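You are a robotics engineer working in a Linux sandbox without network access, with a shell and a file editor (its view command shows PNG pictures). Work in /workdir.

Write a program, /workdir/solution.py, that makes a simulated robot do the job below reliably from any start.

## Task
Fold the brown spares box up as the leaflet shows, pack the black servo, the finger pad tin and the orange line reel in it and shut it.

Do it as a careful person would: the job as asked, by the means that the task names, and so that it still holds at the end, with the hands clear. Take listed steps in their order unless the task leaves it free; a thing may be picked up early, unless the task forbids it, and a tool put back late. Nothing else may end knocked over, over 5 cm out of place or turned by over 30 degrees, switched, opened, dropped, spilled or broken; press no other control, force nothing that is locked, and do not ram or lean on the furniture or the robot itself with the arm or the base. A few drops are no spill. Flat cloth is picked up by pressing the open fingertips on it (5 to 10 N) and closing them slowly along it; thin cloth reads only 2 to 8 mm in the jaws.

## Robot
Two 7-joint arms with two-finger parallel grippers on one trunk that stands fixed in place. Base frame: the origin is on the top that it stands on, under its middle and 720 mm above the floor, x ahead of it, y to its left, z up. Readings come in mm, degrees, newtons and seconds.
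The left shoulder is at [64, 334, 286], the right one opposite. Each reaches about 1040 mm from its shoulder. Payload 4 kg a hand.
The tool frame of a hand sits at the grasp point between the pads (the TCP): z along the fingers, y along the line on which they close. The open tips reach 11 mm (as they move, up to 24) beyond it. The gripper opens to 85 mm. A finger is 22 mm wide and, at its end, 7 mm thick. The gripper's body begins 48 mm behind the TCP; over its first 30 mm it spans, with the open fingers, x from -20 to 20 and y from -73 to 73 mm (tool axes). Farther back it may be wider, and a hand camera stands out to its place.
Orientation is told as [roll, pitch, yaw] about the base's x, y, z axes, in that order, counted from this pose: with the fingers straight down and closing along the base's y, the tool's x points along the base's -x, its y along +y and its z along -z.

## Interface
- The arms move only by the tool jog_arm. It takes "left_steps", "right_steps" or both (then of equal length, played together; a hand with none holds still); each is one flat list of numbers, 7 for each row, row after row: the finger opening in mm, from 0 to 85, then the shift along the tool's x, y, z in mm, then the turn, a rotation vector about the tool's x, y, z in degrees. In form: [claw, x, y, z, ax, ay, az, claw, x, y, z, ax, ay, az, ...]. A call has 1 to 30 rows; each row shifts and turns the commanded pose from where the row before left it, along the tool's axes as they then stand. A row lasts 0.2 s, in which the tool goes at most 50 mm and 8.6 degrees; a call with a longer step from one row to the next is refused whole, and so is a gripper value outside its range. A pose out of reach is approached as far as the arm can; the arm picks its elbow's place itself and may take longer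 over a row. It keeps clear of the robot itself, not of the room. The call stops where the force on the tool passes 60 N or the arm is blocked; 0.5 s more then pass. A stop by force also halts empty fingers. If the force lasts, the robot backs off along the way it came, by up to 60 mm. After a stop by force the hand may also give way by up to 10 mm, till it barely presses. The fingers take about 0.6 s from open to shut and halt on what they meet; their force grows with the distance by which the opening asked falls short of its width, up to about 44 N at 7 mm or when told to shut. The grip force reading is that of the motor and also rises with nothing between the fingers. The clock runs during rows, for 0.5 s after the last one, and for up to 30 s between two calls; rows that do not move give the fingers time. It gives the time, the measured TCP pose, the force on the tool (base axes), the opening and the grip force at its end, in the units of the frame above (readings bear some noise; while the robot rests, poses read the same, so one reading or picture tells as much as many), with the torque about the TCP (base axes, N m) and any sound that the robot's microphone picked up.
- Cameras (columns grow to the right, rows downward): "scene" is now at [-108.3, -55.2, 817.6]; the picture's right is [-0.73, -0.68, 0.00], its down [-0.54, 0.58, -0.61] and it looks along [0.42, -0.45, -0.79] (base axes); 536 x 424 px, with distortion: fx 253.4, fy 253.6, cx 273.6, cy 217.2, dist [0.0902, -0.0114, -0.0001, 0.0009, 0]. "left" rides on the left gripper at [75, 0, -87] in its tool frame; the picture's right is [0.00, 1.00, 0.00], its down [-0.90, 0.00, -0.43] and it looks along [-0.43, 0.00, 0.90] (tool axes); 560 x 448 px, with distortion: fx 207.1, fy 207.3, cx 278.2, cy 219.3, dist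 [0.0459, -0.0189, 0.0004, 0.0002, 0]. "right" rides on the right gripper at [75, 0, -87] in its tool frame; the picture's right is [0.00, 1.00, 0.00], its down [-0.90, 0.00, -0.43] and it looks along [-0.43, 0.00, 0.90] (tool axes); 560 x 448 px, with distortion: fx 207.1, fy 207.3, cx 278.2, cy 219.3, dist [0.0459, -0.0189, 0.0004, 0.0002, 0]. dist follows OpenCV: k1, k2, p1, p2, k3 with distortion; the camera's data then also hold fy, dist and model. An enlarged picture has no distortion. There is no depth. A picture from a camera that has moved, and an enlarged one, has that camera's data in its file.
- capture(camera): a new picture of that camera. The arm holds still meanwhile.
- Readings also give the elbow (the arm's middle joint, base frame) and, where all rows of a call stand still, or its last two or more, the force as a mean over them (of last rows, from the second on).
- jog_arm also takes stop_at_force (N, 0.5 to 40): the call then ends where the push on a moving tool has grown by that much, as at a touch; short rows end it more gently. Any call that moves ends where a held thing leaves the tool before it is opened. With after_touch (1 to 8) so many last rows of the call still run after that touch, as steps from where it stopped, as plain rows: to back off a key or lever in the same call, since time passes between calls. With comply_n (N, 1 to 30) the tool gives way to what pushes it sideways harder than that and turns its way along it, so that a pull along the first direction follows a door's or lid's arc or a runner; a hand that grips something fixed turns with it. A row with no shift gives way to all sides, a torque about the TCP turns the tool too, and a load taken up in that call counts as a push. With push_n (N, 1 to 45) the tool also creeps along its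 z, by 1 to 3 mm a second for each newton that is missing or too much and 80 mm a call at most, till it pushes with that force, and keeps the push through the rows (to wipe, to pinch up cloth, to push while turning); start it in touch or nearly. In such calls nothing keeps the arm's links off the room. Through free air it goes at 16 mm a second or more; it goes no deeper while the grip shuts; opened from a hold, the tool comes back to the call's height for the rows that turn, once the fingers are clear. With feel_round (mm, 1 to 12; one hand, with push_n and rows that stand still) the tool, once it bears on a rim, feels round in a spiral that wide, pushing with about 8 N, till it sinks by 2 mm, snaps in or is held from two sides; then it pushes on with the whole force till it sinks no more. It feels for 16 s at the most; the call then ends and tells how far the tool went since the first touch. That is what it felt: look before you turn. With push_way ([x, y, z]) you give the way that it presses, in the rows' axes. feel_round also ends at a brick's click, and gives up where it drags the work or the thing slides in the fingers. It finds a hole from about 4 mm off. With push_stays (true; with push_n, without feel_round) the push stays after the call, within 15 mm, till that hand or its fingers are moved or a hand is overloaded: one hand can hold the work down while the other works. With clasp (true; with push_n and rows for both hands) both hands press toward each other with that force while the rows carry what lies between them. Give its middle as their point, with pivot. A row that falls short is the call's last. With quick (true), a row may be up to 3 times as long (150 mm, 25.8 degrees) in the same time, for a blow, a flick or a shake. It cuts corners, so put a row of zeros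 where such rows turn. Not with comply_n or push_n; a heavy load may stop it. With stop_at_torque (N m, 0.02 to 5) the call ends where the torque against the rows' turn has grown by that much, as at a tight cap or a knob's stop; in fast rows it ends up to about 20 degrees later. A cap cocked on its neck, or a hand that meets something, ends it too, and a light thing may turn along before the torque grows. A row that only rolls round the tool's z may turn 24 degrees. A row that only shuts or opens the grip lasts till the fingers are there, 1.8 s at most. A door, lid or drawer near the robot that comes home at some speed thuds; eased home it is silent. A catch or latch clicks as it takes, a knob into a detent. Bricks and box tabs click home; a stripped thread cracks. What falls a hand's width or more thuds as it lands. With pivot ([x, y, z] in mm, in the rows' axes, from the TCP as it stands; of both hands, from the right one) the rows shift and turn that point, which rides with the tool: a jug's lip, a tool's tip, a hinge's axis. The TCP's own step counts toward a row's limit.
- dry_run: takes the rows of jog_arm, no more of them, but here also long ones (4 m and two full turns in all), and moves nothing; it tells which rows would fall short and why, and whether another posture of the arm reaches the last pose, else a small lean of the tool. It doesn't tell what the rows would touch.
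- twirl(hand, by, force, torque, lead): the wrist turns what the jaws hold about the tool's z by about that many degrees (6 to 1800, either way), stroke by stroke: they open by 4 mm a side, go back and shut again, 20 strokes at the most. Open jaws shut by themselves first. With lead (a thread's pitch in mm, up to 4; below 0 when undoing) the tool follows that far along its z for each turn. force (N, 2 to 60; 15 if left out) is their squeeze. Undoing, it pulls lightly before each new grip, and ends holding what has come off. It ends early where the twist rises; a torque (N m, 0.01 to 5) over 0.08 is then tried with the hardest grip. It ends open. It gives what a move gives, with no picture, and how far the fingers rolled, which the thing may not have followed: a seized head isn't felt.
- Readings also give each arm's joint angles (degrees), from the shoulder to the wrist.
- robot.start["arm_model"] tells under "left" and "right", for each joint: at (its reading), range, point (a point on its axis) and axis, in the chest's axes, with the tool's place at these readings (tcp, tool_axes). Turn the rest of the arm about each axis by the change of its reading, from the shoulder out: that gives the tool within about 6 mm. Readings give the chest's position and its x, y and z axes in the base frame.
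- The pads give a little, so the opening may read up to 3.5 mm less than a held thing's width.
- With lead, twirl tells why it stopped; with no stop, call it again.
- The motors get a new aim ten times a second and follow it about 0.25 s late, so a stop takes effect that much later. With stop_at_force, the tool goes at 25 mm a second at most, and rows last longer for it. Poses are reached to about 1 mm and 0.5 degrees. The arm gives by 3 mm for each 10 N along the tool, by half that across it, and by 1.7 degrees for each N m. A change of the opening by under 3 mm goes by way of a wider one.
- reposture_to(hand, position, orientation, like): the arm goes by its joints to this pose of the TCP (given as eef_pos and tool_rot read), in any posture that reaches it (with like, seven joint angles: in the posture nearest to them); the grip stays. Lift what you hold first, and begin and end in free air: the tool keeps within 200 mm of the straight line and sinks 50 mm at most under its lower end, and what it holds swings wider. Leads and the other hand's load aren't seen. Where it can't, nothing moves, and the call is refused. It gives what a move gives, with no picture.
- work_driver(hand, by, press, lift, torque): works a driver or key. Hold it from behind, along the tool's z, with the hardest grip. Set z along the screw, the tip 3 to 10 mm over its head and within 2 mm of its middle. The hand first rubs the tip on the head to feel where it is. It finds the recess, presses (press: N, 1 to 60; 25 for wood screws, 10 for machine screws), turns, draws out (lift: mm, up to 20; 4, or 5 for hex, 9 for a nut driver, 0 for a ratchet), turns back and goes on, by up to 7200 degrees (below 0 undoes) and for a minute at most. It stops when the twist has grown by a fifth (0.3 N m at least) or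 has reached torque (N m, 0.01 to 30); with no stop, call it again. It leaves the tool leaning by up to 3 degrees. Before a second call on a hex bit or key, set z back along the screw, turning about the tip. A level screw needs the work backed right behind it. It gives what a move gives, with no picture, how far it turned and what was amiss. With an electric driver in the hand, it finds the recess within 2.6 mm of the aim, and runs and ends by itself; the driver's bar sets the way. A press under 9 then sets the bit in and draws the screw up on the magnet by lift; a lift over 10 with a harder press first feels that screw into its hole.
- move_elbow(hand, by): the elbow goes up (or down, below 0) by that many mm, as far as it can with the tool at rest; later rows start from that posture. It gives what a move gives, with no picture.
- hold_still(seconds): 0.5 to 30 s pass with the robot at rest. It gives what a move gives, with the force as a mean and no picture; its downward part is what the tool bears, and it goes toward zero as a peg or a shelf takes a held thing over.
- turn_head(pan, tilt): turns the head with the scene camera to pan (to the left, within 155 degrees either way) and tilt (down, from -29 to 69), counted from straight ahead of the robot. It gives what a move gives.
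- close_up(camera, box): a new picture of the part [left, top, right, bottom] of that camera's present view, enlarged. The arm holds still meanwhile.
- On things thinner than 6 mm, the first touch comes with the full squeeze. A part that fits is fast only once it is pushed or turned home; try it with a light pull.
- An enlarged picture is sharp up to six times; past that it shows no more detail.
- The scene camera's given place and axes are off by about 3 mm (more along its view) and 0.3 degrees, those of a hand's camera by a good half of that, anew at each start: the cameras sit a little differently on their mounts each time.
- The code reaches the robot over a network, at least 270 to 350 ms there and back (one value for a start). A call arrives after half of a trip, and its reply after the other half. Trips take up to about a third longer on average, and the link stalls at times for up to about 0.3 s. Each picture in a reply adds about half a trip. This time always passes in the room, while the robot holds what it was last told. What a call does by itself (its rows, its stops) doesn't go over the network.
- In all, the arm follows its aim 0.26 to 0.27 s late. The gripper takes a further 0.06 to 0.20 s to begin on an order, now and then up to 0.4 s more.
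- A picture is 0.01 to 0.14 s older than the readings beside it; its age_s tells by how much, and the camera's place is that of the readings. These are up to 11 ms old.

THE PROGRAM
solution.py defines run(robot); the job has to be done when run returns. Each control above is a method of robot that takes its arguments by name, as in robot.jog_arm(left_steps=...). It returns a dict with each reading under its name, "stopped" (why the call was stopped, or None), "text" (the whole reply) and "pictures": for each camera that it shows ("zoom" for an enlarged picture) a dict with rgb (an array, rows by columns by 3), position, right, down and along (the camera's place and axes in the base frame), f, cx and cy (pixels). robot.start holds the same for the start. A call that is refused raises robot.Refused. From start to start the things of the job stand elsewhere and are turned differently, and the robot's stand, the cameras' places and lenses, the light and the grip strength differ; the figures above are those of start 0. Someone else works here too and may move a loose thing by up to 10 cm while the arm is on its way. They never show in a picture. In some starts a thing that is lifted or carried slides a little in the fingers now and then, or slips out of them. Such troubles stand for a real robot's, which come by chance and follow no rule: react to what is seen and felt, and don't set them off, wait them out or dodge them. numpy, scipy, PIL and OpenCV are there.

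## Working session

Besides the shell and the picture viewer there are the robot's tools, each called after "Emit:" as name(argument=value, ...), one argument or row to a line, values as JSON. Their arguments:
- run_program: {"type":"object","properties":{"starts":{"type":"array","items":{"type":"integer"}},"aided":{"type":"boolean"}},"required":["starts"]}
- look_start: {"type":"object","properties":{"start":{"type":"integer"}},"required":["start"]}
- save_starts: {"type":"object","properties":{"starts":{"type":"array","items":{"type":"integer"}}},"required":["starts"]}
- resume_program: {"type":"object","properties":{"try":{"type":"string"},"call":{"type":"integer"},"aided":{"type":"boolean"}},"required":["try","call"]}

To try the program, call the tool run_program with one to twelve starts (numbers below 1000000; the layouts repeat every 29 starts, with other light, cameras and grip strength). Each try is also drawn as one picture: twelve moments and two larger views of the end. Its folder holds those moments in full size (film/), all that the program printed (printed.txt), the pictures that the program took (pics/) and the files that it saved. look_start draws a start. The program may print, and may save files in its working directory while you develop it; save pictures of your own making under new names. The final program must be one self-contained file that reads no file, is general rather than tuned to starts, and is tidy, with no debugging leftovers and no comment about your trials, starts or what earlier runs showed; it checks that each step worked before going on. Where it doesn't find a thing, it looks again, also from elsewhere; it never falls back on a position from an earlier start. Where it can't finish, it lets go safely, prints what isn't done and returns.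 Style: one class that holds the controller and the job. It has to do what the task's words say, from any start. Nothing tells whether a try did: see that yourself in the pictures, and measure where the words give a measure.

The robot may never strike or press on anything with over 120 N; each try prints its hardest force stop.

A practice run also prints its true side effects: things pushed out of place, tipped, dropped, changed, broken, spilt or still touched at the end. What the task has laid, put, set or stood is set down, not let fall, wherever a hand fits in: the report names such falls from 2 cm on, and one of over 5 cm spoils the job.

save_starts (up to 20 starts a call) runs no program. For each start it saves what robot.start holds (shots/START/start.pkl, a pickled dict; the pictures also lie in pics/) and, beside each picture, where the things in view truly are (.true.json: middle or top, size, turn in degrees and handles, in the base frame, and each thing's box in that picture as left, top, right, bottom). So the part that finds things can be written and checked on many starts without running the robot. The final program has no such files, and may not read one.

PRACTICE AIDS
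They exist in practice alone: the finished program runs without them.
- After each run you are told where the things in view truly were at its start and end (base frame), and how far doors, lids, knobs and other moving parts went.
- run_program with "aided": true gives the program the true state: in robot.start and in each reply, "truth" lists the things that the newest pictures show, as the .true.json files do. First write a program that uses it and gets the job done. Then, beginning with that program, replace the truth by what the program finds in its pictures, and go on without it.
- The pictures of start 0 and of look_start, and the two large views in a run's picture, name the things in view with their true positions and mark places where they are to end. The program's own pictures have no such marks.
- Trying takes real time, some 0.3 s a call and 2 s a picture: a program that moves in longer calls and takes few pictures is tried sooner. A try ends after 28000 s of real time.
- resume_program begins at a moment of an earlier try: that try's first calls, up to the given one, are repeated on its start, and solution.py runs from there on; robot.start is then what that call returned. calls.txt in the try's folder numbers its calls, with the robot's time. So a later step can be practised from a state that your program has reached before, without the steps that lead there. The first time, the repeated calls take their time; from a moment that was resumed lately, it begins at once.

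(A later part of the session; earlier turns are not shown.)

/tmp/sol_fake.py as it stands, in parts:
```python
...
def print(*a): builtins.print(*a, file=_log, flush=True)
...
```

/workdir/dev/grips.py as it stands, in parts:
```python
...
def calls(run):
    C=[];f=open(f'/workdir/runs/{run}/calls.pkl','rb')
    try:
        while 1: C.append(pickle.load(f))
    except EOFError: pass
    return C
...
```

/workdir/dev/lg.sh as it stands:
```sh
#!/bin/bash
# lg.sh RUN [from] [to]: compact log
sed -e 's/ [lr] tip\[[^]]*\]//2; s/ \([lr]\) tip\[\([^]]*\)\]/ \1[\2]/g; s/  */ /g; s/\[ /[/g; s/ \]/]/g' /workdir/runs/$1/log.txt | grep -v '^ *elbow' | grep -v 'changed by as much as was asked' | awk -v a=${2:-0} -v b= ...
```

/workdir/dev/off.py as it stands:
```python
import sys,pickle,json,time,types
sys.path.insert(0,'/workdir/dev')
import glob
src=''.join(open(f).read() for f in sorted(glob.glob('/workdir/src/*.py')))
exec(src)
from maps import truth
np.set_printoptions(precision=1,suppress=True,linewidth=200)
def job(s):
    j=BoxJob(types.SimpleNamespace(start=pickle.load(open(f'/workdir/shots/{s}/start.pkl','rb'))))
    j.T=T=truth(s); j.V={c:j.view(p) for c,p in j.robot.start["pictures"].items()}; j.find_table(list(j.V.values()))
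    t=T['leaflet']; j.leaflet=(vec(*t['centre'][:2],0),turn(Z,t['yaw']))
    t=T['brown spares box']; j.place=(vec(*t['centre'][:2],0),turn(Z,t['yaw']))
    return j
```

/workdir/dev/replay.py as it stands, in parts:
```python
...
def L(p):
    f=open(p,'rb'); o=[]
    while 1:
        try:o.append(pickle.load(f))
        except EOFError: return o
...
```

```bash
cd /workdir; for s in 11 16 27; do echo "== $s"; grep -E "setback|^END" runs/074_start$s/log.txt | cut -c1-150; done
```

```text
== 11
66 158   . setback: INJECTED left side upright: |  
67 160   . setback: a move ended early (out of reach): | LS45 | box [-3.  7.] -0.2  
137 329   . setback: INJECTED right back ear swept: |  
187 468   . setback: INJECTED front wall rolled: |  
188 471   . setback: a move ended early (out of reach): | RFE87 FW45 WT38 IW5 LFE87 | box [6. 4.] -0.1  
233 602   . setback: INJECTED right lid wing upright: |  
243 626   . setback: a move ended early (stopped in row 5 (right hand): the force on the tool passed its limit at 64 N (the readings are from after th
386 948   . setback: INJECTED lid clamp: |  
405 1007   . setback: the flap did not go in behind the front wall: | RBE88 BW53 lid54 LF54 
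425 1082   . setback: the flap did not go in behind the front wall: | RBE88 BW53 lid56 LF46 
445 1139   . setback: the flap did not go in behind the front wall: | RBE88 BW53 lid56 LF48 
465 1196   . setback: the flap did not go in behind the front wall: | RBE88 BW53 lid56 LF47 | box [ 3. -3.] -0.0  
486 1254   . setback: the flap did not go in behind the front wall: | RBE88 BW53 lid56 LF48 | box [ 4. -4.] -0.1  
506 1309   . setback: the flap did not go in behind the front wall: | RBE88 BW53 lid56 LF48 | box [ 2. -5.] 0.5  
Not finished, as too many setbacks. Not folded: lid. Not packed: nothing.
END 1323.3 cpu 298 ['back wall'] 
== 16
20 76   . setback: INJECTED right side over: |  
21 78   . setback: a move ended early (out of reach): | RS78 RFE-23 RBE-23 
130 366   . setback: INJECTED front wall opened: |  
154 432   . setback: a move ended early (stopped in row 6 (left hand): the force on the tool passed its limit at 64 N (the readings are from after the
229 611   . setback: INJECTED lid flap upright: |  
230 613   . setback: a move ended early (out of reach): | LF49 
319 823   . setback: INJECTED lid tuck 20: |  
339 877   . setback: the flap did not go in behind the front wall: | RBE86 BW53 FW89 lid54 LF51 | box [-3.  6.] 0.3  
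359 945   . setback: the flap did not go in behind the front wall: | RBE86 BW54 LBE88 FW89 lid55 LF53 | box [-2.  6.] 0.5  
379 999   . setback: the flap did not go in behind the front wall: | RBE86 BW54 FW89 lid55 LF56 | box [-3.  6.] 0.8  
399 1054   . setback: the flap did not go in behind the front wall: | RBE86 BW54 FW89 lid55 RLW96 LF55 | box [-2.  4.] 0.5  
419 1107   . setback: the flap did not go in behind the front wall: | RBE87 BW54 FW89 lid56 LF51 | box [-3.  4.] 0.6  
443 1167   . setback: the flap did not go in behind the front wall: | RBE86 BW54 FW89 lid56 LF56 
461 1214   . setback: a move ended early (out of reach): | RBE88 BW67 FW89 lid57 LF64 
Not finished, as too many setbacks. Not folded: lid. Not packed: nothing.
END 1228.1 cpu 275 ['back wall'] RBE86 BW53 lid55
== 27
165 393   . setback: INJECTED front wall lifted: |  | box [-3. -3.] 0.3  
166 395   . setback: a move ended early (out of reach): | IW7 WT18 FW5 
330 777   . setback: INJECTED lid tuck 0: |  
331 779   . setback: a move ended early (out of reach): | BW85 lid73 LF59 
335 780   . setback: no free way for the arms: |  
345 827   . setback: the box was not seen: | lid77 LF65 | box [ 5. 84.] 14.7  
370 908   . setback: the hands cannot both reach the lid: | RBE88 BW61 lid50 LF59 | box [-1.  6.] -89.3  
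400 999   . setback: the hands cannot both reach the lid: | BW48 lid45 | box [ 4. -3.] -0.1  
406 1015   . setback: no place was found where both hands reach the card: |  | box [-2. -4.] 0.1  
412 1051   . setback: no place was found where both hands reach the card: |  | box [-2. -5.] 0.1  
418 1086   . setback: no place was found where both hands reach the card: |  | box [-2. -5.] 0.1  
424 1122   . setback: no place was found where both hands reach the card: |  | box [-2. -5.] 0.1  
430 1157   . setback: no place was found where both hands reach the card: |  | box [-2. -5.] 0.1  
END 1192.9 cpu 409 ['back wall'] 
```

```bash
cd /workdir; dev/lg.sh 074_start11 372 428; dev/lg.sh 074_start16 305 342
```

```text
375 915 box [347.6 -416.7 122.5] moved 1.8 err [0.6 1.2] -0.5 LF58/45
382 930 box [348.6 -417.2 122.4] moved 1.2 err [-0.5 0.7] -0.6 LF58/45
382 930 STEP lid 25 right at [-8. 368.] 87 [-20, 18] hold [10. -118.] -95 [23, -23]
383 937 . behind: r[-1.8 357.9 41.] e[-2 -1 -2] F[0 1 0] e[-1 0 1] F[0 -1 1] | 
384 943 . raise: r[-0. 103.6 195.4] e[0 0 0] F[1 0 0] e[0 0 0] F[0 0 0] | BW77 lid19 LF48 
385 946 . raise: r[-1.6 80.2 69.4] e[-2 2 1] F[0 1 3] e[0 0 0] F[0 -1 -1] | RBE90 BW90 lid53 
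386 948 . clamp: r[4. 90.1 54.] e[-4 0 8] F[-3 -2 22] e[0 0 0] F[-1 -1 0] | lid73 
 in note < shut_lid < fold < fold
386 948 . setback: INJECTED lid clamp: | 
391 952 box [348.1 -414.2 121.8] moved 3.6 err [0. -0.8] -0.2 lid56/48
391 PLAN [348, -414, 122]lid cpu 190
395 976 box [347.1 -415.2 121.8] moved 1.4 err [-0.3 0.6] -0.2 BW68/44 lid60/35
395 976 STEP lid 24 right at [-8. 368.] 87 [-20, 18] hold [10. -118.] -95 [23, -23]
396 984 . behind: r[5.4 358.8 38.] e[5 0 -5] F[0 0 0] e[-1 0 -1] F[0 0 0] | RBE88 BW44 lid35 
397 988 . raise: r[3.2 78.6 59.4] e[3 0 -9] F[-1 2 2] e[-1 -4 -1] F[0 -4 1] | RBE90 BW90 lid67 | box [1. -5.] 0.2 
398 991 . clamp: r[5.2 91.1 54.2] e[-3 1 8] F[-6 3 44] e[-1 1 -1] F[1 0 0] | RLW95 BW87 lid88 | box [2. -0.] -0.8 8 
399 992 . feel: l[-0.5 -105.3 38.] e[0 -4 1] F[1 -4 2] | | box [3. 0.] -0.8 8 
400 995 . tuck 20: l[0.3 -114.9 59.1] e[1 -6 1] F[1 -6 1] | lid87 LF53 | box [3. 0.] -0.8 9 
401 997 . tuck 0: l[0.1 -109.2 63.1] e[0 -20 5] F[2 -17 5] | BW90 lid83 LF64 | box [3. 1.] -0.8 11 
 in shut_lid < fold < fold
405 1007 . setback: the flap did not go in behind the front wall: | RBE88 BW53 lid54 LF54 
411 1021 box [348.1 -410.7 121.1] moved 5.0 WIDE err [-1. -1.9] 0.1 LF9/54
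411 PLAN [348, -411, 121]lid cpu 228
415 1051 box [344.1 -409.7 120.1] moved 5.1 err [0.5 1.] -0.9 LF8/54
415 1051 STEP lid 20 right at [-8. 368.] 87 [-20, 18] hold [10. -118.] -95 [23, -23]
416 1059 . behind: r[3.7 361.1 36.2] e[4 2 -7] F[0 -1 0] e[-1 0 0] F[1 -2 0] | BW51 LBE88 lid53 LLW97 
417 1063 . raise: r[2.2 79.4 59.7] e[2 0 -9] F[0 2 1] e[-1 0 -1] F[0 -1 -1] | RBE90 BW90 lid69 
418 1065 . clamp: r[3.3 91.3 54.7] e[-5 1 8] F[-7 1 50] e[-1 0 0] F[0 0 0] | BW87 lid88 LF44 | box [0. 2.] 0.9 9 
419 1067 . feel: l[-1. -103.1 37.8] e[0 -2 1] F[1 -2 2] | | box [0. 2.] 0.9 10 
420 1070 . tuck 20: l[-0.2 -113.7 60.3] e[0 -7 2] F[-1 -6 1] | LF47 | box [2. 2.] 0.9 11 
421 1072 . tuck 0: l[-0.1 -107.7 61.9] e[0 -20 4] F[2 -17 5] | BW89 lid85 LF59 | box [1. 4.] 0.9 12 
 in shut_lid < fold < fold
425 1082 . setback: the flap did not go in behind the front wall: | RBE88 BW53 lid56 LF46 
305 787 . let go: l[85.3 239.2 128.5] e[1 0 2] F[1 0 0] w29.8/0.1 | RLW99 | box [0. 8.] 0.1 
308 790 box [270.9 272.7 -7.7] moved 8.1 err [-1.6 2.2] 0.3 RBE90/82 BW24/78
308 790 . done back wall: | 
313 802 box [272.4 271.7 -7.6] moved 1.8 err [0.2 1.4] 0.4 RBE90/83
313 802 STEP lid 21 left at [8. 368.] 93 [20, 18] hold [10. -118.] -95 [23, -23]
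314 808 . behind: l[-2.1 362. 44.4] e[-2 3 1] F[0 0 1] e[-1 1 0] F[0 0 -1] | BW27 
315 814 . raise: l[-0.1 104.6 195.8] e[0 1 0] F[0 0 1] e[-1 1 0] F[0 0 0] | RBE89 BW85 lid9 
316 817 . raise: l[0.2 81. 68.3] e[0 2 0] F[0 0 3] e[-1 1 0] F[0 0 1] | BW90 LBE90 lid54 RLW98 
317 819 . clamp: l[-5.5 90.6 54.] e[2 1 7] F[3 -1 19] e[-1 1 0] F[0 -1 0] | lid73 
318 820 . feel: r[-0.6 -106.1 37.5] e[-1 -1 0] F[-1 -3 1] | 
319 823 . tuck 20: r[0.1 -110.8 58.8] e[0 0 0] F[-1 -2 0] | lid71 LF74 
 in note < shut_lid < fold < fold
319 823 . setback: INJECTED lid tuck 20: | 
324 827 box [267.4 257.7 -6.8] moved 15.0 err [-0.3 -1.8] 0.2 LF45/64
324 PLAN [267, 258, -7]lid cpu 172
329 848 box [268.9 260.2 -7.3] moved 3.3 err [0.2 0.9] -0.3 LF45/64 BW68/48 lid60/40
329 848 STEP lid 21 left at [8. 368.] 93 [20, 18] hold [10. -118.] -95 [23, -23]
330 854 . behind: l[-3. 357. 36.3] e[-3 -2 -7] F[-1 0 0] e[-1 1 0] F[-1 0 -1] | RBE86 BW47 LBE88 lid40 LF64 
331 859 . raise: l[-1.2 77.9 61.4] e[-1 -1 -7] F[0 2 1] e[-1 0 0] F[0 -2 0] | RBE90 BW90 lid67 
332 861 . clamp: l[-3.9 88.4 55.1] e[3 -1 8] F[7 -2 39] e[-1 1 0] F[1 0 0] | BW87 lid86 LF58 | box [-0. 1.] 0.3 4 
333 862 . feel: r[0.1 -105.4 37.5] e[0 0 0] F[-1 -3 0] | LF59 | box [-2. 2.] 0.3 5 
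334 865 . tuck 20: r[-1.2 -109.8 57.9] e[-1 0 0] F[1 0 1] | lid87 LF56 | box [-3. 2.] 0.3 2 
335 867 . tuck 0: r[0.5 -99.1 58.3] e[1 -9 0] F[1 -18 5] | FW91 lid86 LF59 | box [-2. 6.] 0.3 
 in shut_lid < fold < fold
339 877 . setback: the flap did not go in behind the front wall: | RBE86 BW53 FW89 lid54 LF51 | box [-3. 6.] 0.3 
```

```bash
cd /workdir; cat src/c_plan.py
```

```text
    # ------------------------------------------------------------------ room and clearance

    def posture(self, hand, p, R):
        """The wrist, the elbow and the tool's roll at these tool poses, and how far the arm is inside its joint ranges."""
        shoulder, tool = self.shoulder[hand], R[..., 2]
        wrist = p - WRIST_TO_TCP * tool
        span = wrist - shoulder
        length = np.linalg.norm(span, axis=-1)
        ahead = unit(span * (1, 1, 0))
        bend = np.clip((UPPER_ARM ** 2 + length ** 2 - FOREARM ** 2) / (2 * UPPER_ARM * length), -1, 1)
        tilt = np.pi / 2 - np.arcsin(span[..., 2] / length) - np.arccos(bend)
        elbow = shoulder + UPPER_ARM * (np.sin(tilt)[..., None] * ahead + np.cos(tilt)[..., None] * Z)
        fore = unit(wrist - elbow)
        hinge = unit(np.cross(fore, tool))
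        swing = np.degrees(np.arccos(np.clip(dot(hinge, np.cross(Z, ahead)), -1, 1)))
        pitch = np.degrees(np.arccos(np.clip(dot(fore, tool), -1, 1)))
        roll = np.degrees(np.arctan2(dot(hinge, R[..., 0]), -dot(hinge, R[..., 1])))
        ease = np.minimum.reduce([length - 258, 712 - length, 2 * (112 - pitch), 2 * (pitch - 6), 95 - swing,
                                  165 - np.abs(roll), 3 * (np.degrees(tilt) + 2)])
        return wrist, elbow, roll, ease

    def arm_shape(self, hand, p, R, width=0.0):
        """Balls that fill the arm at these tool poses, and how far it is inside its joint ranges."""
        wrist, elbow, _, ease = self.posture(hand, p, R)
        for spot in (spot for arm, spot in self.barred if arm == hand):
            ease = np.minimum(ease, np.linalg.norm(wrist - spot, axis=-1) - 50)
        share = vec(.25, .5, .75, 1)[:, None]
        balls = np.concatenate([self.hand_balls(p, R, width),
                                wrist[..., None, :] + share * (elbow - wrist)[..., None, :],
                                elbow[..., None, :] + share[:3] * (self.shoulder[hand] - elbow)[..., None, :]], -2)
        return balls, ease

    def leaflet_gap(self, points):
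        """Distance of points from the A-shaped leaflet."""
        half, foot, lean, top = LEAFLET
        local = (points - self.leaflet[0]) @ self.leaflet[1]
        y, z = np.abs(local[..., 1] - lean), local[..., 2]
        foot = np.where(local[..., 1] < lean, foot + lean, foot - lean)
        slope = np.hypot(foot, top)
        across = (y * top + (z - top) * foot) / slope
        beyond = np.maximum(((z - top) * top - y * foot) / slope, 0)
        side = np.where(beyond > 0, np.hypot(across, beyond), across)
        end = np.abs(local[..., 0]) - half
        return np.where((side > 0) & (end > 0), np.hypot(side, end), np.maximum(side, end))

    def trunk_gap(self, points):
        """Distance of points from the camera mast and the feet of both arms."""
        gaps = []
        for a, b, radius in self.posts:
            t = np.clip(dot(points - a, b - a) / dot(b - a, b - a), 0, 1)
            gaps.append(np.linalg.norm(points - a - t[..., None] * (b - a), axis=-1) - radius)
        return np.minimum.reduce(gaps)

    def table_gaps(self, points):
        """Distances of points inside the table's edges; the last edge is the open one at the robot."""
        return self.table[:, 2] - points[..., :2] @ self.table[:, :2].T

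    def room_gaps(self, hand, balls):
        """Least distances of an arm from the leaflet, the trunk, the table top and the walls.

        Fingertips that work at the table's level also have to be inside its open edge.
        """
        n = len(HAND_BALLS) + 4
        keep, edges = np.minimum(self.radii[:, None], self.table_gaps(self.shoulder[hand])[:3] - 40), self.table_gaps(balls)
        edges[..., 1] -= np.clip(1.5 * (balls[..., 2] - 420), 0, PEGS)
        return [(self.leaflet_gap(balls) - self.radii - 8).min(-1), (self.trunk_gap(balls[..., :n, :]) - self.radii[:n]).min(-1),
                np.minimum((balls[..., 4:, 2] - self.radii[4:]).min(-1), np.where(balls[..., 0, 2] < 20, edges[..., 0, 3], 99)),
                (edges[..., :3] - keep).min((-1, -2))]

    def room_gap(self, hand, balls):
        return np.minimum.reduce(self.room_gaps(hand, balls))

    def ball_gap(self, a, b):
        """Least distance between two sets of arm balls."""
        n = a.shape[-2]
        square = dot(a, a)[..., :, None] + dot(b, b)[..., None, :] - 2 * a @ np.swapaxes(b, -1, -2)
        return (np.sqrt(np.maximum(square, 0)) - self.radii[:n, None] - self.radii[:n]).min((-1, -2))

    @staticmethod
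    def panel_frames(angles):
        """For each panel, the turn and shift that take it from the flat blank to its folded place."""
        frames = {"floor": (np.eye(3), np.zeros(3))}
        for name, (parent, point, out, _) in PANELS.items():
            if parent:
                R0, t0 = frames[parent]
                R, pivot = turn(np.cross((*out, 0), Z), angles.get(name, 0.0)), vec(*point, CARD / 2)
                frames[name] = R0 @ R, t0 + R0 @ (pivot - R @ pivot)
        return frames

    def card_gap(self, balls, angles, skip=()):
        """Least distance of arm balls, given in the box frame, from the panels that stand up."""
        gap = np.full(balls.shape[:-2], 999.0)
        for name, (R, t) in self.panel_frames(angles).items():
            if name not in skip and np.abs(R - np.eye(3)).max() > .05:
                outline = np.array(PANELS[name][3])
                low, high = vec(*outline.min(0), 0), vec(*outline.max(0), CARD)
                local = (balls - t) @ R
                away = np.linalg.norm(local - np.clip(local, low, high), axis=-1)
                gap = np.minimum(gap, (away - self.radii[:balls.shape[-2]]).min(-1))
        return gap

    @staticmethod
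    def hand_balls(p, R, width=0.0):
        local = HAND_BALLS[:, :3] + np.multiply.outer(width, np.outer(BALL_SPREAD, Y))
        return p[..., None, :] + local @ np.swapaxes(R, -1, -2)

    # ------------------------------------------------------------------ ways to hold and to push

    @staticmethod
    def tool_turn(heading, lean):
        """Tool axes with the camera toward heading and the wrist leant along the vector lean, by its length."""
        lean = np.asarray(lean, float)
        tilt = np.radians(np.stack([-lean[..., 1], lean[..., 0], 0 * lean[..., 0]], -1))
        return Rotation.from_rotvec(tilt).as_matrix() @ turn(Z, np.asarray(heading) + 180.0) @ DOWN

    def tool_turns(self, heading, x, y):
        """The same for arrays of headings and of leans toward x and y."""
        heading, x, y = np.broadcast_arrays(heading, x, y)
        return self.tool_turn(heading.ravel(), np.c_[x.ravel(), y.ravel()]).reshape(*heading.shape, 3, 3)

    @staticmethod
    def keyed(keys, **more):
        """Ways of one hand with the poses that are checked for clearance, picked from its paths."""
        return dict(more, p=np.stack([p[:, k] for (p, _), k in keys], 1), R=np.stack([R[:, k] for (_, R), k in keys], 1))

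    @staticmethod
    def tip_offset(R, out=None):
        """From the spot that the shut fingertips touch to the TCP: on a floor, or on an edge that faces out."""
        corners = R @ (TIP * [(1, 1, 1), (1, -1, 1), (-1, 1, 1), (-1, -1, 1)]).T
        offset = -R[..., 2] * TIP[2]
        offset[..., 2] = -corners[..., 2, :].min(-1)
        if out is not None:
            offset = offset - out * (dot(offset, out) + (out @ corners).min(-1))[..., None]
        return offset

    def holds(self, spots, angles, count=260, most=30):
        """A fixed random choice of ways to press on these spots of the card."""
        rng = np.random.default_rng(1)
        n = count * 4
        spot = np.array(spots, float)[rng.integers(len(spots), size=n)]
        way, size = rng.uniform(0, 2 * np.pi, n), most * np.sqrt(rng.uniform(0, 1, n))
        R = self.tool_turn(rng.integers(8, size=n) * 45.0, size[:, None] * np.stack([np.cos(way), np.sin(way)], 1))
        p = spot + self.tip_offset(R)
        free = np.flatnonzero(self.card_gap(self.hand_balls(p, R), angles) > 5)[:count]
        return dict(spot=spot[free], p=p[free, None], R=R[free, None], cost=(size[free] / 12) ** 2)

    def pair_up(self, push, hold, angles, skip, line=None):
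        """A step: its pushes, its holds, and how well each push goes with each hold."""
        if push["R"].ndim == 3:
            push["R"] = np.repeat(push["R"][:, None], push["p"].shape[1], 1)
        pushing = self.hand_balls(push["p"], push["R"], push.get("width", 0))
        holding = self.hand_balls(hold["p"], hold["R"])
        gap = np.array([self.ball_gap(balls, holding).min(1) for balls in pushing])
        gap = np.minimum(gap, 10 + 3 * self.card_gap(pushing, angles, skip).min(1)[:, None])
        cost = push["cost"][:, None] + hold["cost"]
        if line is not None:
            off = np.abs(dot(push["spot"][:, None] - hold["spot"], line))
            gap, cost = np.where(off <= 25, gap, -99), cost + (off / 15) ** 2
        return dict(push=push, hold=hold, gap=gap, cost=cost)

    def flap_step(self, name, angles):
        """Ways to lift a long flap by its edge and to fold it right over."""
        parent, point, out, outline = PANELS[name]
        point, out = vec(*point, 0), vec(*out, 0)
        along = np.cross(Z, out)
        depth = (np.array(outline) @ out[:2]).max() - point @ out
        stations = np.linspace(-1, 1, 5) * (36 if "wing" in name else 60 if "side" in name else 45)
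        station, flip, lean = np.array(list(itertools.product(stations, (0, 180), (-24, -12, 0, 12, 24)))).T
        R = self.tool_turn(np.degrees(np.arctan2(out[1], out[0])) + flip, lean[:, None] * along[:2] + out[:2])
        spot = point + station[:, None] * along
        keys = np.array([(depth + 12) * out + 60 * Z, (depth + 12) * out + Z, -(depth - 9) * out + 8 * Z, -(depth - 12) * out + 75 * Z])
        push = dict(spot=spot, R=R, p=(spot + self.tip_offset(R, out))[:, None] + keys,
                    depth=depth + 0 * lean, cost=(lean / 12) ** 2 + (station / 60) ** 2)
        spots = [point + s * along - d * out + CARD * Z for s in stations for d in (120, 140, 155, 164)]
        return self.pair_up(push, self.holds(spots, angles), angles, [name], along)

    def ear_step(self, name, angles):
        """Ways to sweep an ear round its crease.

        The flat of the fingers turns with the ear and leans back, so that the tips push it low down;
        pushed higher, it would tip the side in and dig into the card under it.
        """
        side, end = np.sign(PANELS[name][1])
        flip, (outward, endward) = np.repeat((0, 180), 6), np.array(2 * [(5, 7), (1, 10), (11, 6), (11, 12), (2, 19), (12, 20)]).T
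        ear = np.linspace(-105, 160, 18)
        R = self.tool_turns(flip[:, None] + side * end * np.clip(ear, 5, 55), side * outward[:, None], end * endward[:, None])
        ear = np.radians(ear)[:, None]
        along = np.cos(ear) * end * Y - np.sin(ear) * side * X
        ahead = -np.cos(ear) * side * X - np.sin(ear) * end * Y
        rise = 42 * R[..., 2] / R[..., 2, 2, None] * (1, 1, 0)
        flat, edge = np.abs(dot(R[..., 0], ahead)), np.abs(dot(R[..., 1], ahead))
        lead = TIP[0] * flat + np.maximum(TIP[1] * edge, 19 * edge + dot(rise, ahead)) + CARD / 2
        radius = 42 - dot(rise, along) * np.clip(ear[:, 0] - 1, 0, 1)
        path = vec(side * 91.5, end * 93.3, 5.5) + radius[..., None] * along - lead[..., None] * ahead + self.tip_offset(R)
        nudge = vec(side * 93, end * 72, 28) + self.tip_offset(R[:, 0], side * X)
        push = self.keyed([((path, R), k) for k in (3, 14, 3, 10, 17)] + [((nudge[:, None], R), 0)], path=path, turns=R,
                          cost=(outward / 9) ** 2 + ((endward - 8) / 9) ** 2)
        push["p"][:, :2] += 62 * Z
        spots = [(x, y, CARD) for x in (-45, 0, 45) for y in ((-60,) if self.packed else (-70, -35, 0, 35, 70))]
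        return self.pair_up(push, self.holds(spots, angles), angles, [name, PANELS[name][0]])

    def front_step(self, angles):
        """Ways to lift the front strip, roll it over the ears, turn the hand and pinch the wall."""
        station, flip, twist, lean = np.array(list(itertools.product((-15, 0, 15), (-90, 90), (-90, 90), (-18, -12, -6, 0, 6, 12, 18)))).T
        R = self.tool_turns(flip[:, None] + np.outer(twist, (0, 0, 0, .5, 1, 1)), lean[:, None], vec(-1, -1, -1, 0, 0, 0))
        spot = station[:, None] * X
        keys = vec((0, -222, 60), (0, -222, 1), (0, -67, 62), (0, -67, 62), (0, -67, 62), (0, -90, 8))
        push = dict(spot=spot, R=R, p=spot[:, None] + self.tip_offset(R) + keys, cost=(lean / 9) ** 2)
        spots = [(x, y, CARD) for x in (-30, -15, 0, 15, 30) for y in (50, 65, 80)]
        return self.pair_up(push, self.holds(spots, angles), angles, ["front wall", "wall top", "inner wall"], X)

    def back_step(self, angles):
        """Ways to pinch a wing and to raise the lid by it, which creases the back wall.

        The hand ends leaning forward, as it would else press the lid's flap flat again.
        """
        side, flip, back, late = np.array(list(itertools.product((-1, 1), (90, -90), (-8, 4, 16), (-18, -12, -6)))).T
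        wall = np.array([0, 13, 26, 39, 52, 64, 76, 56, 36])
        R = self.tool_turns(flip[:, None], 0, back[:, None] + (late - back)[:, None] * wall / 76)
        wall = np.radians(wall)[:, None]
        R = np.array([turn(np.cos(wall) * Y + np.sin(wall) * Z, -9 * s) for s in side]) @ R
        pads = (96.5 + 196 * np.cos(wall) - 28 * np.sin(wall)) * Y + (1.5 + 196 * np.sin(wall) + 28 * np.cos(wall)) * Z
        path = pads + 83 * side[:, None, None] * X - 11 * R[..., 2], R
        push = self.keyed([(path, k) for k in (0, 0, 3, 6)], path=path[0], turns=R, width=36.0,
                          cost=((back - late - 18) / 12) ** 2 + ((back - 6) / 12) ** 2 + ((late + 18) / 6) ** 2)
        push["p"][:, 0] += 60 * Z
        hold = self.holds([(x, -60, CARD) for x in (-40, 0, 40)], angles, 120, 24)
        return self.pair_up(push, hold, angles, ["right lid wing", "left lid wing"])

    def lid_step(self, angles):
        """Ways to push the back wall home from behind and to fold the lid over,
        while the other hand backs the front wall and then guides the flap in.

        The lid takes the slope of the lower edge of the fingertips that clamp it at its hinge.
        The hand at the front wall leans well away, so that the flap passes it.
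        """
        heading, back, aside = np.array([
            (heading, back, aside) for heading in (62, 90, 118, -90) for back in ((10, 18, 26) if heading > 0 else (24,))
            for aside in (-20, -10, 0, 10, 20)]).T
        R = self.tool_turns(heading[:, None], aside[:, None], back[:, None] + np.zeros(len(BEHIND_LID)))
        marks = BEHIND_LID[:, :2] @ (Y, Z) - np.outer(np.tan(np.radians(back)), BEHIND_LID[:, 2])[..., None] * Y
        behind = marks + self.tip_offset(R, Y), R
        slant = aside / np.tan(np.radians(heading))
        R = self.tool_turns(heading[:, None], aside[:, None], vec(19, 11, 3) - slant[:, None])
        clamp = vec(0, 89, 54.5) - TIP[2] * R[..., 2] + TIP[1] * np.clip(8 * R[..., 2:, 1], -1, 1) * R[..., 1], R
        keys = [(behind, k) for k in (0, 1, 7, 9, 10)] + [(clamp, 0), (clamp, 2)]
        push = self.keyed(keys, cost=(aside / 11) ** 2 + ((back - 18) / 14) ** 2 + 4 * (np.abs(heading) != 90))
        (push["behind"], push["behind turns"]), (push["clamp"], push["clamp turns"]) = behind, clamp
        heading, aside, away = np.array(list(itertools.product((-90, 90), (-24, -12, 0, 12, 24), (34, 24)))).T
        R = self.tool_turns(heading[:, None], aside[:, None], np.outer(-away - 10 * (heading > 0), (1, 0)))
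        front = vec((0, -98, 30), (0, -83, 55.5)) + self.tip_offset(R, -Y), R
        hold = self.keyed([(front, k) for k in (0, 0, 0, 0, 0, 1, 1)], cost=(aside / 14) ** 2 + 5 * (heading > 0) + 4 * (away < 30))
        return self.pair_up(push, hold, {**angles, "back wall": 0}, ["lid flap", "right lid wing", "left lid wing"])

    def rate_step(self, step, place, enough=-99.0):
        """The best way to do a step with the box at this place: score, pushing hand, push and hold."""
        origin, axes = place
        push, hold = step["push"], step["hold"]
        best = (-99.0, None, None, None)
        for hand in HANDS:
            pushing, ease = self.arm_shape(hand, origin + push["p"] @ axes.T, axes @ push["R"], push.get("width", 0))
            can_push = ease.min(1)
            i = np.flatnonzero(can_push > enough)
            can_push = np.minimum(can_push[i], self.room_gap(hand, pushing[i]).min(1)) if len(i) else i
            if not len(i) or can_push.max() <= enough:
                continue
            holding, ease = self.arm_shape(OTHER[hand], origin + hold["p"] @ axes.T, axes @ hold["R"])
            j = np.flatnonzero(ease.min(1) > enough)
            if not len(j):
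                continue
            can_hold = np.minimum(ease[j], self.room_gap(OTHER[hand], holding[j])).min(1)
            gap = np.minimum(np.minimum(can_push[:, None], can_hold), step["gap"][np.ix_(i, j)])
            cost = step["cost"][np.ix_(i, j)]
            score = np.minimum(gap, 35) - cost
            a, b = np.unravel_index(np.argsort(-score, axis=None)[:24], score.shape)
            apart = np.minimum(self.ball_gap(pushing[i[a]], holding[j[b]]).min(1),
                               self.ball_gap(pushing[i[a], 0], holding[j[b], 0] + HOVER * Z)) - 10
            score = np.minimum(np.minimum(gap[a, b], apart), 35) - cost[a, b]
            k = np.argmax(score)
            if score[k] > best[0]:
                best = (score[k], hand, i[a[k]], j[b[k]])
        return best
```

```bash
cd /workdir; for s in 20 8 23 0; do echo "== $s"; grep -E "setback|^END" runs/074_start$s/log.txt | cut -c1-170; done
```

```text
== 20
52 129   . setback: INJECTED right side pried: |  
53 131   . setback: a move ended early (out of reach): | RS17 
107 256   . setback: INJECTED right front ear swept: |  
108 258   . setback: a move ended early (out of reach): | RS81 RFE85 
200 492   . setback: INJECTED front wall pried: |  
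201 495   . setback: a move ended early (out of reach): | WT0 IW10 
264 672   . setback: the box was not seen: | RFE104 FW64 BW21 lid4 LFE96 | box [  3. -95.] 17.1 26 
280 740   . setback: the black servo is not in the hand: | RFE101 FW66 BW18 LLW4 LF1 | box [ -5. -10.] -0.5 25 
324 856   . setback: a move ended early (stopped in row 7 (right hand): the held thing left the tool; the commanded pose is now the measured one): | RS86 RFE91 FW44 BW11 
372 978   . setback: the front wall did not stay folded: |  
408 1079   . setback: the front wall did not stay folded: |  
426 1135   . setback: the card's edge was not felt: |  | box [-0. -5.] 0.3  
465 1228   . setback: the front wall did not stay folded: |  
483 1280   . setback: the card's edge was not felt: |  | box [-0. -5.] 0.1  
502 1331   . setback: the card's edge was not felt: |  | box [-0. -5.] 0.1  
END 1346.6 cpu 394 ['left back ear'] 
== 8
89 236   . setback: a move ended early (out of reach): | LS139 LFE-39 LBE-39 
90 237   . setback: a move ended early (out of reach): |  
95 259   . setback: a move ended early (out of reach): | LS120 
96 260   . setback: a move ended early (out of reach): |  
101 282   . setback: a move ended early (out of reach): |  
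102 283   . setback: a move ended early (out of reach): |  
103 286   . setback: a move ended early (out of reach): | RS77 RFE-31 LS118 | box [-5. 15.] 3.3 1 
179 483   . setback: INJECTED left back ear swept: |  
189 511   . setback: a move ended early (stopped in row 8 (right hand): the force on the tool passed its limit at 62 N (the readings are from after the stop); the command
222 596   . setback: INJECTED front wall astride: |  
281 765   . setback: the front wall did not stay folded: |  | box [-2. -5.] -0.7  
317 881   . setback: the front wall did not stay folded: |  
366 1013   . setback: the front wall did not stay folded: |  | box [-3. -7.] -0.6  
404 1129   . setback: the front wall did not stay folded: |  | box [ 0. -7.] -0.3  
Not finished, as too many setbacks. Not folded: front wall, right lid wing, left lid wing, lid flap, back wall, lid. Not packed: black servo, finger pad tin, orange line 
END 1154.1 cpu 352 ['left back ear'] 
== 23
59 150   . setback: INJECTED left side over: |  
60 153   . setback: a move ended early (out of reach): | LS80 LFE-26 LBE-26 
169 443   . setback: INJECTED front wall astride: |  
170 446   . setback: a move ended early (out of reach): | RS85 FW50 WT54 IW28 LS85 LFE86 
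213 568   . setback: a move ended early (stopped in row 13 (right hand): the arm was blocked; the commanded pose is now the measured one): | FW39 WT11 IW8 BW26 LFE85 lid3
225 607   . setback: a move ended early (out of reach): | FW52 WT2 IW-2 BW23 lid4 | box [-130.  880.] 74.4 64 
228 612   . setback: a move ended early (out of reach): |  | box [-129.  880.] 74.4 65 
233 630   . setback: a move ended early (out of reach): |  | box [-130.  880.] 74.4 65 
234 632   . setback: a move ended early (out of reach): | IW-4 | box [-130.  880.] 74.4 65 
240 653   . setback: a move ended early (out of reach): | FW54 | box [-130.  880.] 73.4 65 
241 654   . setback: a move ended early (out of reach): |  | box [-130.  879.] 73.4 65 
246 667   . setback: a move ended early (out of reach): |  | box [-130.  879.] 73.4 65 
247 668   . setback: a move ended early (out of reach): |  | box [-130.  880.] 73.4 65 
252 683   . setback: a move ended early (out of reach): |  | box [-130.  880.] 73.4 66 
253 684   . setback: a move ended early (out of reach): |  | box [-130.  880.] 73.4 66 
254 686   . setback: a move ended early (out of reach): |  | box [-130.  880.] 73.4 66 
255 687   . setback: a move ended early (out of reach): |  | box [-130.  880.] 73.4 66 
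256 688   . setback: a move ended early (out of reach): |  | box [-130.  880.] 73.4 66 
257 689   . setback: a move ended early (out of reach): |  | box [-130.  880.] 73.4 66 
Not finished, as too many setbacks. Not folded: front wall, right lid wing, left lid wing, lid flap, back wall, lid. Not packed: black servo, finger pad tin, orange line 
END 689.2 cpu 177 ['left back ear'] 
== 0
43 107   . setback: INJECTED left side pried: |  
44 110   . setback: a move ended early (out of reach): | LS14 | box [3. 5.] -0.0  
165 396   . setback: INJECTED front wall lifted: |  
166 399   . setback: a move ended early (out of reach): | WT12 IW6 FW9 | box [5. 2.] -0.3  
241 573   . setback: INJECTED lid flap pried: |  
247 588   . setback: a move ended early (out of reach): | LF21 
321 746   . setback: INJECTED back wall raised: |  
328 762   . setback: a move ended early (out of reach): | LBE82 BW21 lid-4 RLW94 LF50 
338 789   . setback: a move ended early (stopped in row 4 (right hand): the force on the tool passed its limit at 60 N (the readings are from after the stop); the command
350 815   . setback: the box was not seen: |  
358 847   . setback: the box was not seen: |  
366 881   . setback: the box was not seen: |  
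374 914   . setback: the box was not seen: |  
382 948   . setback: the box was not seen: |  
Not finished, as too many setbacks. Not folded: back wall, lid. Not packed: nothing.
END 974.5 cpu 281 ['lid flap'] 
```

```bash
cd /workdir; cat dev/devjob.py
```

```text
import builtins, time, pickle, traceback, os
np.set_printoptions(precision=1, suppress=True, linewidth=220)
_log = open('log.txt', 'w')
def print(*a): builtins.print(*a, file=_log, flush=True)
SHORT = lambda n: ''.join(w[0] for w in n.split()).upper() if ' ' in n else n
OVERRIDE = False; MOST_FAILS = 8


class Dev(BoxJob):
    def __init__(self, robot):
        self.T = {}; self.ncall = 0; self.npic = 0
        if 'STATE' in globals():
            import base64
            sts = [pickle.loads(base64.b64decode(s)) for s in STATE]
            self.which = which = int(np.argmin([sum(np.linalg.norm(s['aim'][h][0] - robot.start[h + '_eef_pos']) for h in HANDS) for s in sts]))
            self.__dict__.update(sts[which]); self.which = which; self.fails = 0; self.__dict__.setdefault('rolled', False); self.__dict__.setdefault('bumped', False); self.__dict__.setdefault('packed', set()); self.__dict__.setdefault('fallen', {}); self.__dict__.setdefault('barred', []); self.plan = None; self.robot = robot; self.reply = robot.start
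            self.aim = {h: Aim(*x) for h, x in self.aim.items()}; self.steps, self.scores, self.shaped = {}, {}, (None, None); self.carrying = self.carrying and (*self.carrying[:2], Aim(*self.carrying[2]))
            self.npic = 0
        else:
            BoxJob.__init__(self, robot)
        self.fake = 'Fake' in str(type(robot)); self.cpu = time.process_time()
        self.upd(robot.start)

    def state(self):
        return {k: ({h: tuple(x) for h, x in v.items()} if k == 'aim' else (*v[:2], tuple(v[2])) if k == 'carrying' and v else v) for k, v in self.__dict__.items() if k not in ('robot', 'reply', 'steps', 'scores', 'shaped', 'shots')}

    def upd(self, r):
        new = {t['name'].replace('brown spares box', '').strip() or 'box': t for t in r.get('truth', []) or []}
        self.T.update(new)
        if 'box' in new:
            b = new['box']; o = vec(*b['centre'][:2], 0); yaw = b['yaw']; t = new.get('lid flap')
            if 'inside' in new: o = vec(*new['inside']['top'][:2], 0) + 2 * turn(Z, yaw)[:, 1] * -1
            if t and 'lid' in self.T and 'back wall' in self.T and abs(self.T['lid']['now']) < 3 and abs(self.T['back wall']['now']) < 3:
                d = vec(*t['pivot']) - o; yaw += wrap(np.degrees(np.arctan2(d[1], d[0])) - 90 - yaw)
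            self.tp = o, turn(Z, yaw)

    def call(self, name, **a):
        before = self.reply
        if not self.fake:
            with open('states.pkl', 'ab') as f: pickle.dump((self.ncall, self.state()), f)
        r = BoxJob.call(self, name, **a)
        keep = lambda d: {k: v for k, v in d.items() if k not in ('pictures', 'truth', 'arm_model')}
        if name in ('jog_arm', 'move_elbow') and not self.fake:
            with open('calls.pkl', 'ab') as f: pickle.dump((name, a, keep(before), keep(r)), f)
        self.upd(r); self.ncall += 1
        if self.fake and 'left_steps' in a and hasattr(self, 'inside'): self.clicks = 2
        if name == 'capture':
            p = r['pictures'][a['camera']]
            self.shots = getattr(self, 'shots', [])[-7:] + [({**p, 'rgb': cv2.imencode('.png', p['rgb'])[1]}, keep(self.reply))]
        if r.get('stopped'): print(self.ncall, 'STOP', name, r['stopped'][:110])
        for k in r:
            if 'leant' in k or 'touch' in k or 'short by' in str(r[k]) and k != 'text': print(self.ncall, 'KEY', k, r[k])
        if name == 'move_elbow': print('  elbow', a['hand'], round(a['by']), before[a['hand'] + '_joint angles'][2], r[a['hand'] + '_joint angles'][2])
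        return r

    def log_look(self, kind, n, state, *args):
        with open('looks.pkl', 'ab') as f: pickle.dump((self.ncall, kind, self.shots[-n:], state, args, dict(self.T), getattr(self, 'tp', None)), f)

    def truths(self):
        t = self.T['leaflet']; self.leaflet = (vec(*t['centre'][:2], 0), turn(Z, t['yaw']))
        self.place = self.tp
        for n in ITEMS:
            if n in self.T: self.items[n] = (vec(*self.T[n]['centre'][:2], self.T[n]['foot_top_z'][0]), self.T[n]['yaw'])

    def survey(self):
        if self.fake:
            self.find_table([self.view(p) for p in self.robot.start['pictures'].values()]); self.truths()
            self.limber_up(); return
        BoxJob.survey(self)
        print(self.ncall, self.reply['time'], 'survey', self.as_slide(self.place), self.leaflet[0], {SHORT(n): v[0][:2] for n, v in self.items.items()})
        if 'leaflet' in self.T: print('   leaflet error', self.leaflet[0][:2] - self.T['leaflet']['centre'][:2], round(wrap(heading_of(self.leaflet[1]) - self.T['leaflet']['yaw']), 1))

    def look(self, *cameras):
        return [] if self.fake else BoxJob.look(self, *cameras)

    def find_box(self, cameras, earlier=()):
        if self.fake:
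            self.guesses = self.guesses[:1]; self.angles = dict(self.guesses[0]); self.reply['time'] += .6 * len(cameras); return []
        was, n, state = self.as_slide(self.place), self.ncall, pickle.loads(pickle.dumps(self.state()))
        try:
            views = BoxJob.find_box(self, cameras, earlier)
        finally:
            self.log_look('box', len(cameras) + (self.ncall - n > len(cameras)), state, cameras)
        s = f"{self.ncall} {self.reply['time']:.0f}   box {self.as_slide(self.place)} moved {self.travel(was, self.as_slide(self.place)):.1f}" + ' WIDE' * (self.ncall - n > len(cameras))
        if hasattr(self, 'tp'):
            e = (self.place[0] - self.tp[0]) @ self.tp[1]; a = wrap(heading_of(self.place[1]) - heading_of(self.tp[1]))
            off = {k: (round(v), round(self.T[k]['now'])) for k, v in self.angles.items() if k in self.T and abs(v - self.T[k]['now']) > 7}
            s += f" err {e[:2]} {a:.1f} " + ' '.join(f'{SHORT(k)}{v[0]}/{v[1]}' for k, v in off.items())
            if OVERRIDE and (np.linalg.norm(e) > 7 or abs(a) > 2.5): self.place = self.tp; s += ' OVERRIDDEN'
        else: s += ' ' + ' '.join(f'{SHORT(k)}{v:.0f}' for k, v in self.angles.items() if abs(v - state['angles'].get(k, 0)) > 3)
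        print(s); return views

    def spot_item(self, name, views):
        return False if self.fake else BoxJob.spot_item(self, name, views)

    def find_item(self, name, views):
        if self.fake: return True
        state = pickle.loads(pickle.dumps(self.state())); ok = BoxJob.find_item(self, name, views); self.log_look('item', 1, state, name)
        s = f"{self.ncall} {self.reply['time']:.0f}   {name} " + (f"{self.items[name][0]} {self.items[name][1]:.0f}" if ok else 'NOT SEEN')
        if ok and name in self.T: s += f" err {self.items[name][0][:2] - self.T[name]['centre'][:2]} {wrap(2 * (self.items[name][1] - self.T[name]['yaw'])) / 2 * (name == SERVO):.0f} tilt {self.T[name]['tilt']}"
        print(s); return ok

    def bring(self, goals):
        try: BoxJob.bring(self, goals)
        except Setback as e:
            if 'free way' in str(e):
                with open('brings.pkl', 'ab') as f: pickle.dump((self.state(), {h: tuple(g) for h, g in goals.items()}), f)
            raise

    def feel_edge(self, *a):
        return (np.zeros(3), 0) if self.fake else BoxJob.feel_edge(self, *a)

    def check_grip(self):
        if not self.fake: BoxJob.check_grip(self)

    def raise_elbows(self):
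        if not self.fake: BoxJob.raise_elbows(self)

    def plan_work(self, now, done, effort):
        if self.fake and not done and os.path.exists('plan.pkl') and not getattr(self, 'fails', 0): plan = pickle.load(open('plan.pkl', 'rb'))
        else: plan = BoxJob.plan_work(self, now, done, effort)
        if self.fake and not done: pickle.dump(plan, open('plan.pkl', 'wb'))
        if len(done) == len(self.done): print(self.ncall, 'PLAN', *[f"{p[-1].round().astype(int).tolist()}{','.join(map(SHORT, n))}" for p, n in plan or []], f'cpu {time.process_time() - self.cpu:.0f}')
        return plan

    def carry(self, name, spots, costs):
        print(self.ncall, f"{self.reply['time']:.0f} CARRY", name, self.items[name][0][:2], len(spots))
        ok = BoxJob.carry(self, name, spots, costs)
        if self.fake or not ok: print('   ->', ok and self.items[name][0][:2])
        return ok

    def slide(self, hand, p, R):
        print(self.ncall, f"{self.reply['time']:.0f} SLIDE", hand, len(p), 'at', (p[0] - self.place[0]) @ self.place[1], 'z', R[0][:, 2] @ self.place[1])
        return BoxJob.slide(self, hand, p, R)

    def take_up(self, name, *a):
        self.inside = 1; r = BoxJob.take_up(self, name, *a); hand, _, push, hold = r
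        lean = lambda R: np.degrees(np.arcsin(-R[:2, 2])).round().astype(int).tolist()
        hd = lambda R: round(heading_of(R))
        print(self.ncall, f"{self.reply['time']:.0f} STEP", SHORT(name), round(self.rate_step(self.step_for(name, self.done), self.place)[0]), hand, 'at', push['p'][0, :2].round(), hd(push['R'][0]), lean(push['R'][0]), 'hold', hold['p'][0, :2].round(), hd(hold['R'][0]), lean(hold['R'][0]))
        return r

    def ang(self):
        now = {k: round(v['now']) for k, v in self.T.items() if 'now' in v}; was = getattr(self, 'was', {})
        ch = {k: v for k, v in now.items() if abs(v - was.get(k, 0)) > (1 if 'lid' not in k else 0)}; self.was = {**was, **ch}
        return ' '.join(f"{SHORT(k)}{v}" for k, v in ch.items())

    def note(self, tag, *hands):
        if self.place is None or self.fake and 'setback' not in tag: return print(self.ncall, tag) if 'setback' in tag else None
        o, B = self.place; to, tB = getattr(self, 'tp', self.place)
        s = f"{self.reply['time']:.0f}   . {tag}:"
        for h in hands[:getattr(self, 'nh', 2)]:
            p, R = self.pose(h); tip = p + self.reach(np.clip(self.reply[h + '_gripper_width'], 0, 85)) * R[:, 2]
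            s += f" {h[0]} tip{(tip - o) @ B} e{np.round((p - self.aim[h].p) @ B).astype(int)} F{np.round(self.force(h) @ B).astype(int)}"
            if self.aim[h].width: s += f" w{self.reply[h + '_gripper_width']}/{self.reply[h + '_grip_force']}"
        tilt = self.T.get('box', {}).get('tilt')
        print(self.ncall, s, '|', self.ang(), *(['| box', np.round((to - o) @ B)[:2], round(np.degrees(np.arcsin((B.T @ tB)[1, 0])), 1), tilt or ''] if np.linalg.norm(to - o) > 4 or abs((B.T @ tB)[1, 0]) > .025 or tilt else []), self.reply.get('heard') or '')

    @staticmethod
    def reach(width):
        return np.sqrt(57.5 ** 2 - (width / 2 - 5.5) ** 2) - 33

    def attempt(self, action):
        def loud():
            try: action()
            except (Setback, self.robot.Refused):
                print('   in', ' < '.join(f.name for f in traceback.extract_tb(__import__('sys').exc_info()[2])[:1:-1])); self.fails = getattr(self, 'fails', 0) + (.4 if isinstance(__import__('sys').exc_info()[1], Lost) else 1); raise
        if getattr(self, 'fails', 0) >= MOST_FAILS and action == self.work: return 'too many setbacks'
        return BoxJob.attempt(self, loud)
```

```bash
cd /workdir; dev/lg.sh 074_start8 76 112; python - <<'E'
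import sys; sys.path.insert(0,'dev')
from replay import L
import numpy as np
c=L('runs/074_start8/calls.pkl')
for name,a,b,r in c:
    if any('short' in str(v) or 'reach' in k for k,v in r.items() if k!='text'):
        print({k:v for k,v in r.items() if k!='text' and ('short' in str(v) or 'reach' in k)}, r['time'])
E
```

```text
76 198 box [218.5 19. 1.6] moved 4.4 err [0.7 -2.] -0.4 
76 198 . done right side: | RS85 RBE-38 RFE-38 
82 213 box [219.5 18. 1.4] moved 1.6 err [1.3 -3.] -0.6 
82 213 STEP LS 9 right at [-164. -55.] -180 [-1, 12] hold [54. -67.] 2 [14, -16]
83 217 . down: r[-160.7 -60.9 0.6] e[0 0 1] F[-2 0 4] e[2 -2 19] F[-1 4 33] | 
84 219 . push: r[-152.1 -61.8 0.8] e[-6 -1 0] F[-19 0 2] e[10 -5 23] F[10 1 37] | 
85 223 . pried: r[-142.9 -61.8 28.5] e[-6 -1 1] F[-17 -1 5] e[10 -5 23] F[9 1 37] | LS35 
86 229 . upright: r[-101.8 -61.4 36.8] e[-1 -1 2] F[-5 -1 3] e[7 -6 24] F[6 0 38] | LS94 
87 233 . over 151.8: r[-70.6 -61.8 21.] e[-4 -1 9] F[-11 -1 30] e[7 -6 24] F[7 -2 38] | LS150 LFE-35 LBE-35 
88 234 . over 163.9: r[-67.1 -61.6 13.8] e[-1 -1 8] F[-1 -3 28] e[7 -6 24] F[7 0 39] | LS161 LFE-79 LBE-79 
89 KEY right hand out of reach, approached as far as the arm can row 3 (row 3: the arm would meet the other arm; short by 9.0 mm and 0.0 degrees)
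 in must_move < lift_off < fold_flap < fold < fold
89 236 . setback: a move ended early (out of reach): | LS139 LFE-39 LBE-39 
90 KEY right hand out of reach, approached as far as the arm can row 1 (row 1: the arm would meet the other arm; short by 10.0 mm and 0.0 degrees)
 in must_move < lift_off
90 237 . setback: a move ended early (out of reach): | 
94 239 box [218.5 18.5 1.9] moved 1.9 err [0.1 -2.5] -0.1 LS91/139 LFE-18/-39
94 PLAN [209, -23, 4]LS,RFE,RBE [312, -198, 34]LFE,LBE,FW,RLW,LLW,LF,BW,lid cpu 55
95 KEY right hand out of reach, approached as far as the arm can row 1 (row 1: the arm would meet the robot's body; short by 22.0 mm and 3.0 degrees)
 in must_move < bring < bring < take_up < take_up < fold_flap < fold < fold
95 259 . setback: a move ended early (out of reach): | LS120 
96 KEY right hand out of reach, approached as far as the arm can row 1 (row 1: the arm would meet the other arm; short by 11.0 mm and 0.0 degrees)
 in must_move < lift_off
96 260 . setback: a move ended early (out of reach): | 
100 261 box [219. 18.5 1.6] moved 0.9 err [1.3 -2.5] 0.6 LS93/121 LFE-29/-39
100 PLAN [207, -9, 10]LS,RFE,RBE [353, -166, 39]LFE,LBE,FW,RLW,LLW,LF,BW,lid cpu 74
101 KEY right hand out of reach, approached as far as the arm can row 1 (row 1: the arm would meet the other arm; short by 45.0 mm and 3.0 degrees)
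 in must_move < bring < bring < take_up < take_up < fold_flap < fold < fold
101 282 . setback: a move ended early (out of reach): | 
102 KEY right hand out of reach, approached as far as the arm can row 1 (row 1: the arm would meet the other arm; short by 10.0 mm and 0.0 degrees)
 in must_move < lift_off
102 283 . setback: a move ended early (out of reach): | 
 in must_move < bring < bring
103 286 . setback: a move ended early (out of reach): | RS77 RFE-31 LS118 | box [-5. 15.] 3.3 1 
107 288 box [208.5 32. 5.5] moved 20.7 err [0.4 -0.7] 0.6 LS95/118 LFE-32/-39
107 PLAN [200, -9, 17]LS,RFE,RBE [353, -166, 39]LFE,LBE,FW,RLW,LLW,LF,BW,lid cpu 92
{'right hand out of reach, approached as far as the arm can': 'row 1'} 4.9
{'right hand out of reach, approached as far as the arm can': 'row 1'} 91.2
{'left hand out of reach, approached as far as the arm can': 'row 1'} 156.6
{'left hand out of reach, approached as far as the arm can': 'row 1'} 176.1
{'right hand out of reach, approached as far as the arm can': 'row 3 (row 3: the arm would meet the other arm; short by 9.0 mm and 0.0 degrees)'} 236.3
{'right hand out of reach, approached as far as the arm can': 'row 1 (row 1: the arm would meet the other arm; short by 10.0 mm and 0.0 degrees)'} 237.4
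{'right hand out of reach, approached as far as the arm can': "row 1 (row 1: the arm would meet the robot's body; short by 22.0 mm and 3.0 degrees)"} 258.9
{'right hand out of reach, approached as far as the arm can': 'row 1 (row 1: the arm would meet the other arm; short by 11.0 mm and 0.0 degrees)'} 260.0
{'right hand out of reach, approached as far as the arm can': 'row 1 (row 1: the arm would meet the other arm; short by 45.0 mm and 3.0 degrees)'} 282.4
{'right hand out of reach, approached as far as the arm can': 'row 1 (row 1: the arm would meet the other arm; short by 10.0 mm and 0.0 degrees)'} 283.4
{'right hand out of reach, approached as far as the arm can': 'row 1'} 313.6
{'right hand out of reach, approached as far as the arm can': 'row 1'} 318.7
{'right hand out of reach, approached as far as the arm can': 'row 1'} 346.8
{'left hand out of reach, approached as far as the arm can': 'row 1'} 377.1
{'right hand out of reach, approached as far as the arm can': 'row 1'} 381.3
{'right hand out of reach, approached as far as the arm can': 'row 1'} 437.2
{'right hand out of reach, approached as far as the arm can': 'row 1'} 695.0
{'left hand out of reach, approached as far as the arm can': 'row 1'} 702.9
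{'right hand out of reach, approached as far as the arm can': 'row 1'} 940.4
```

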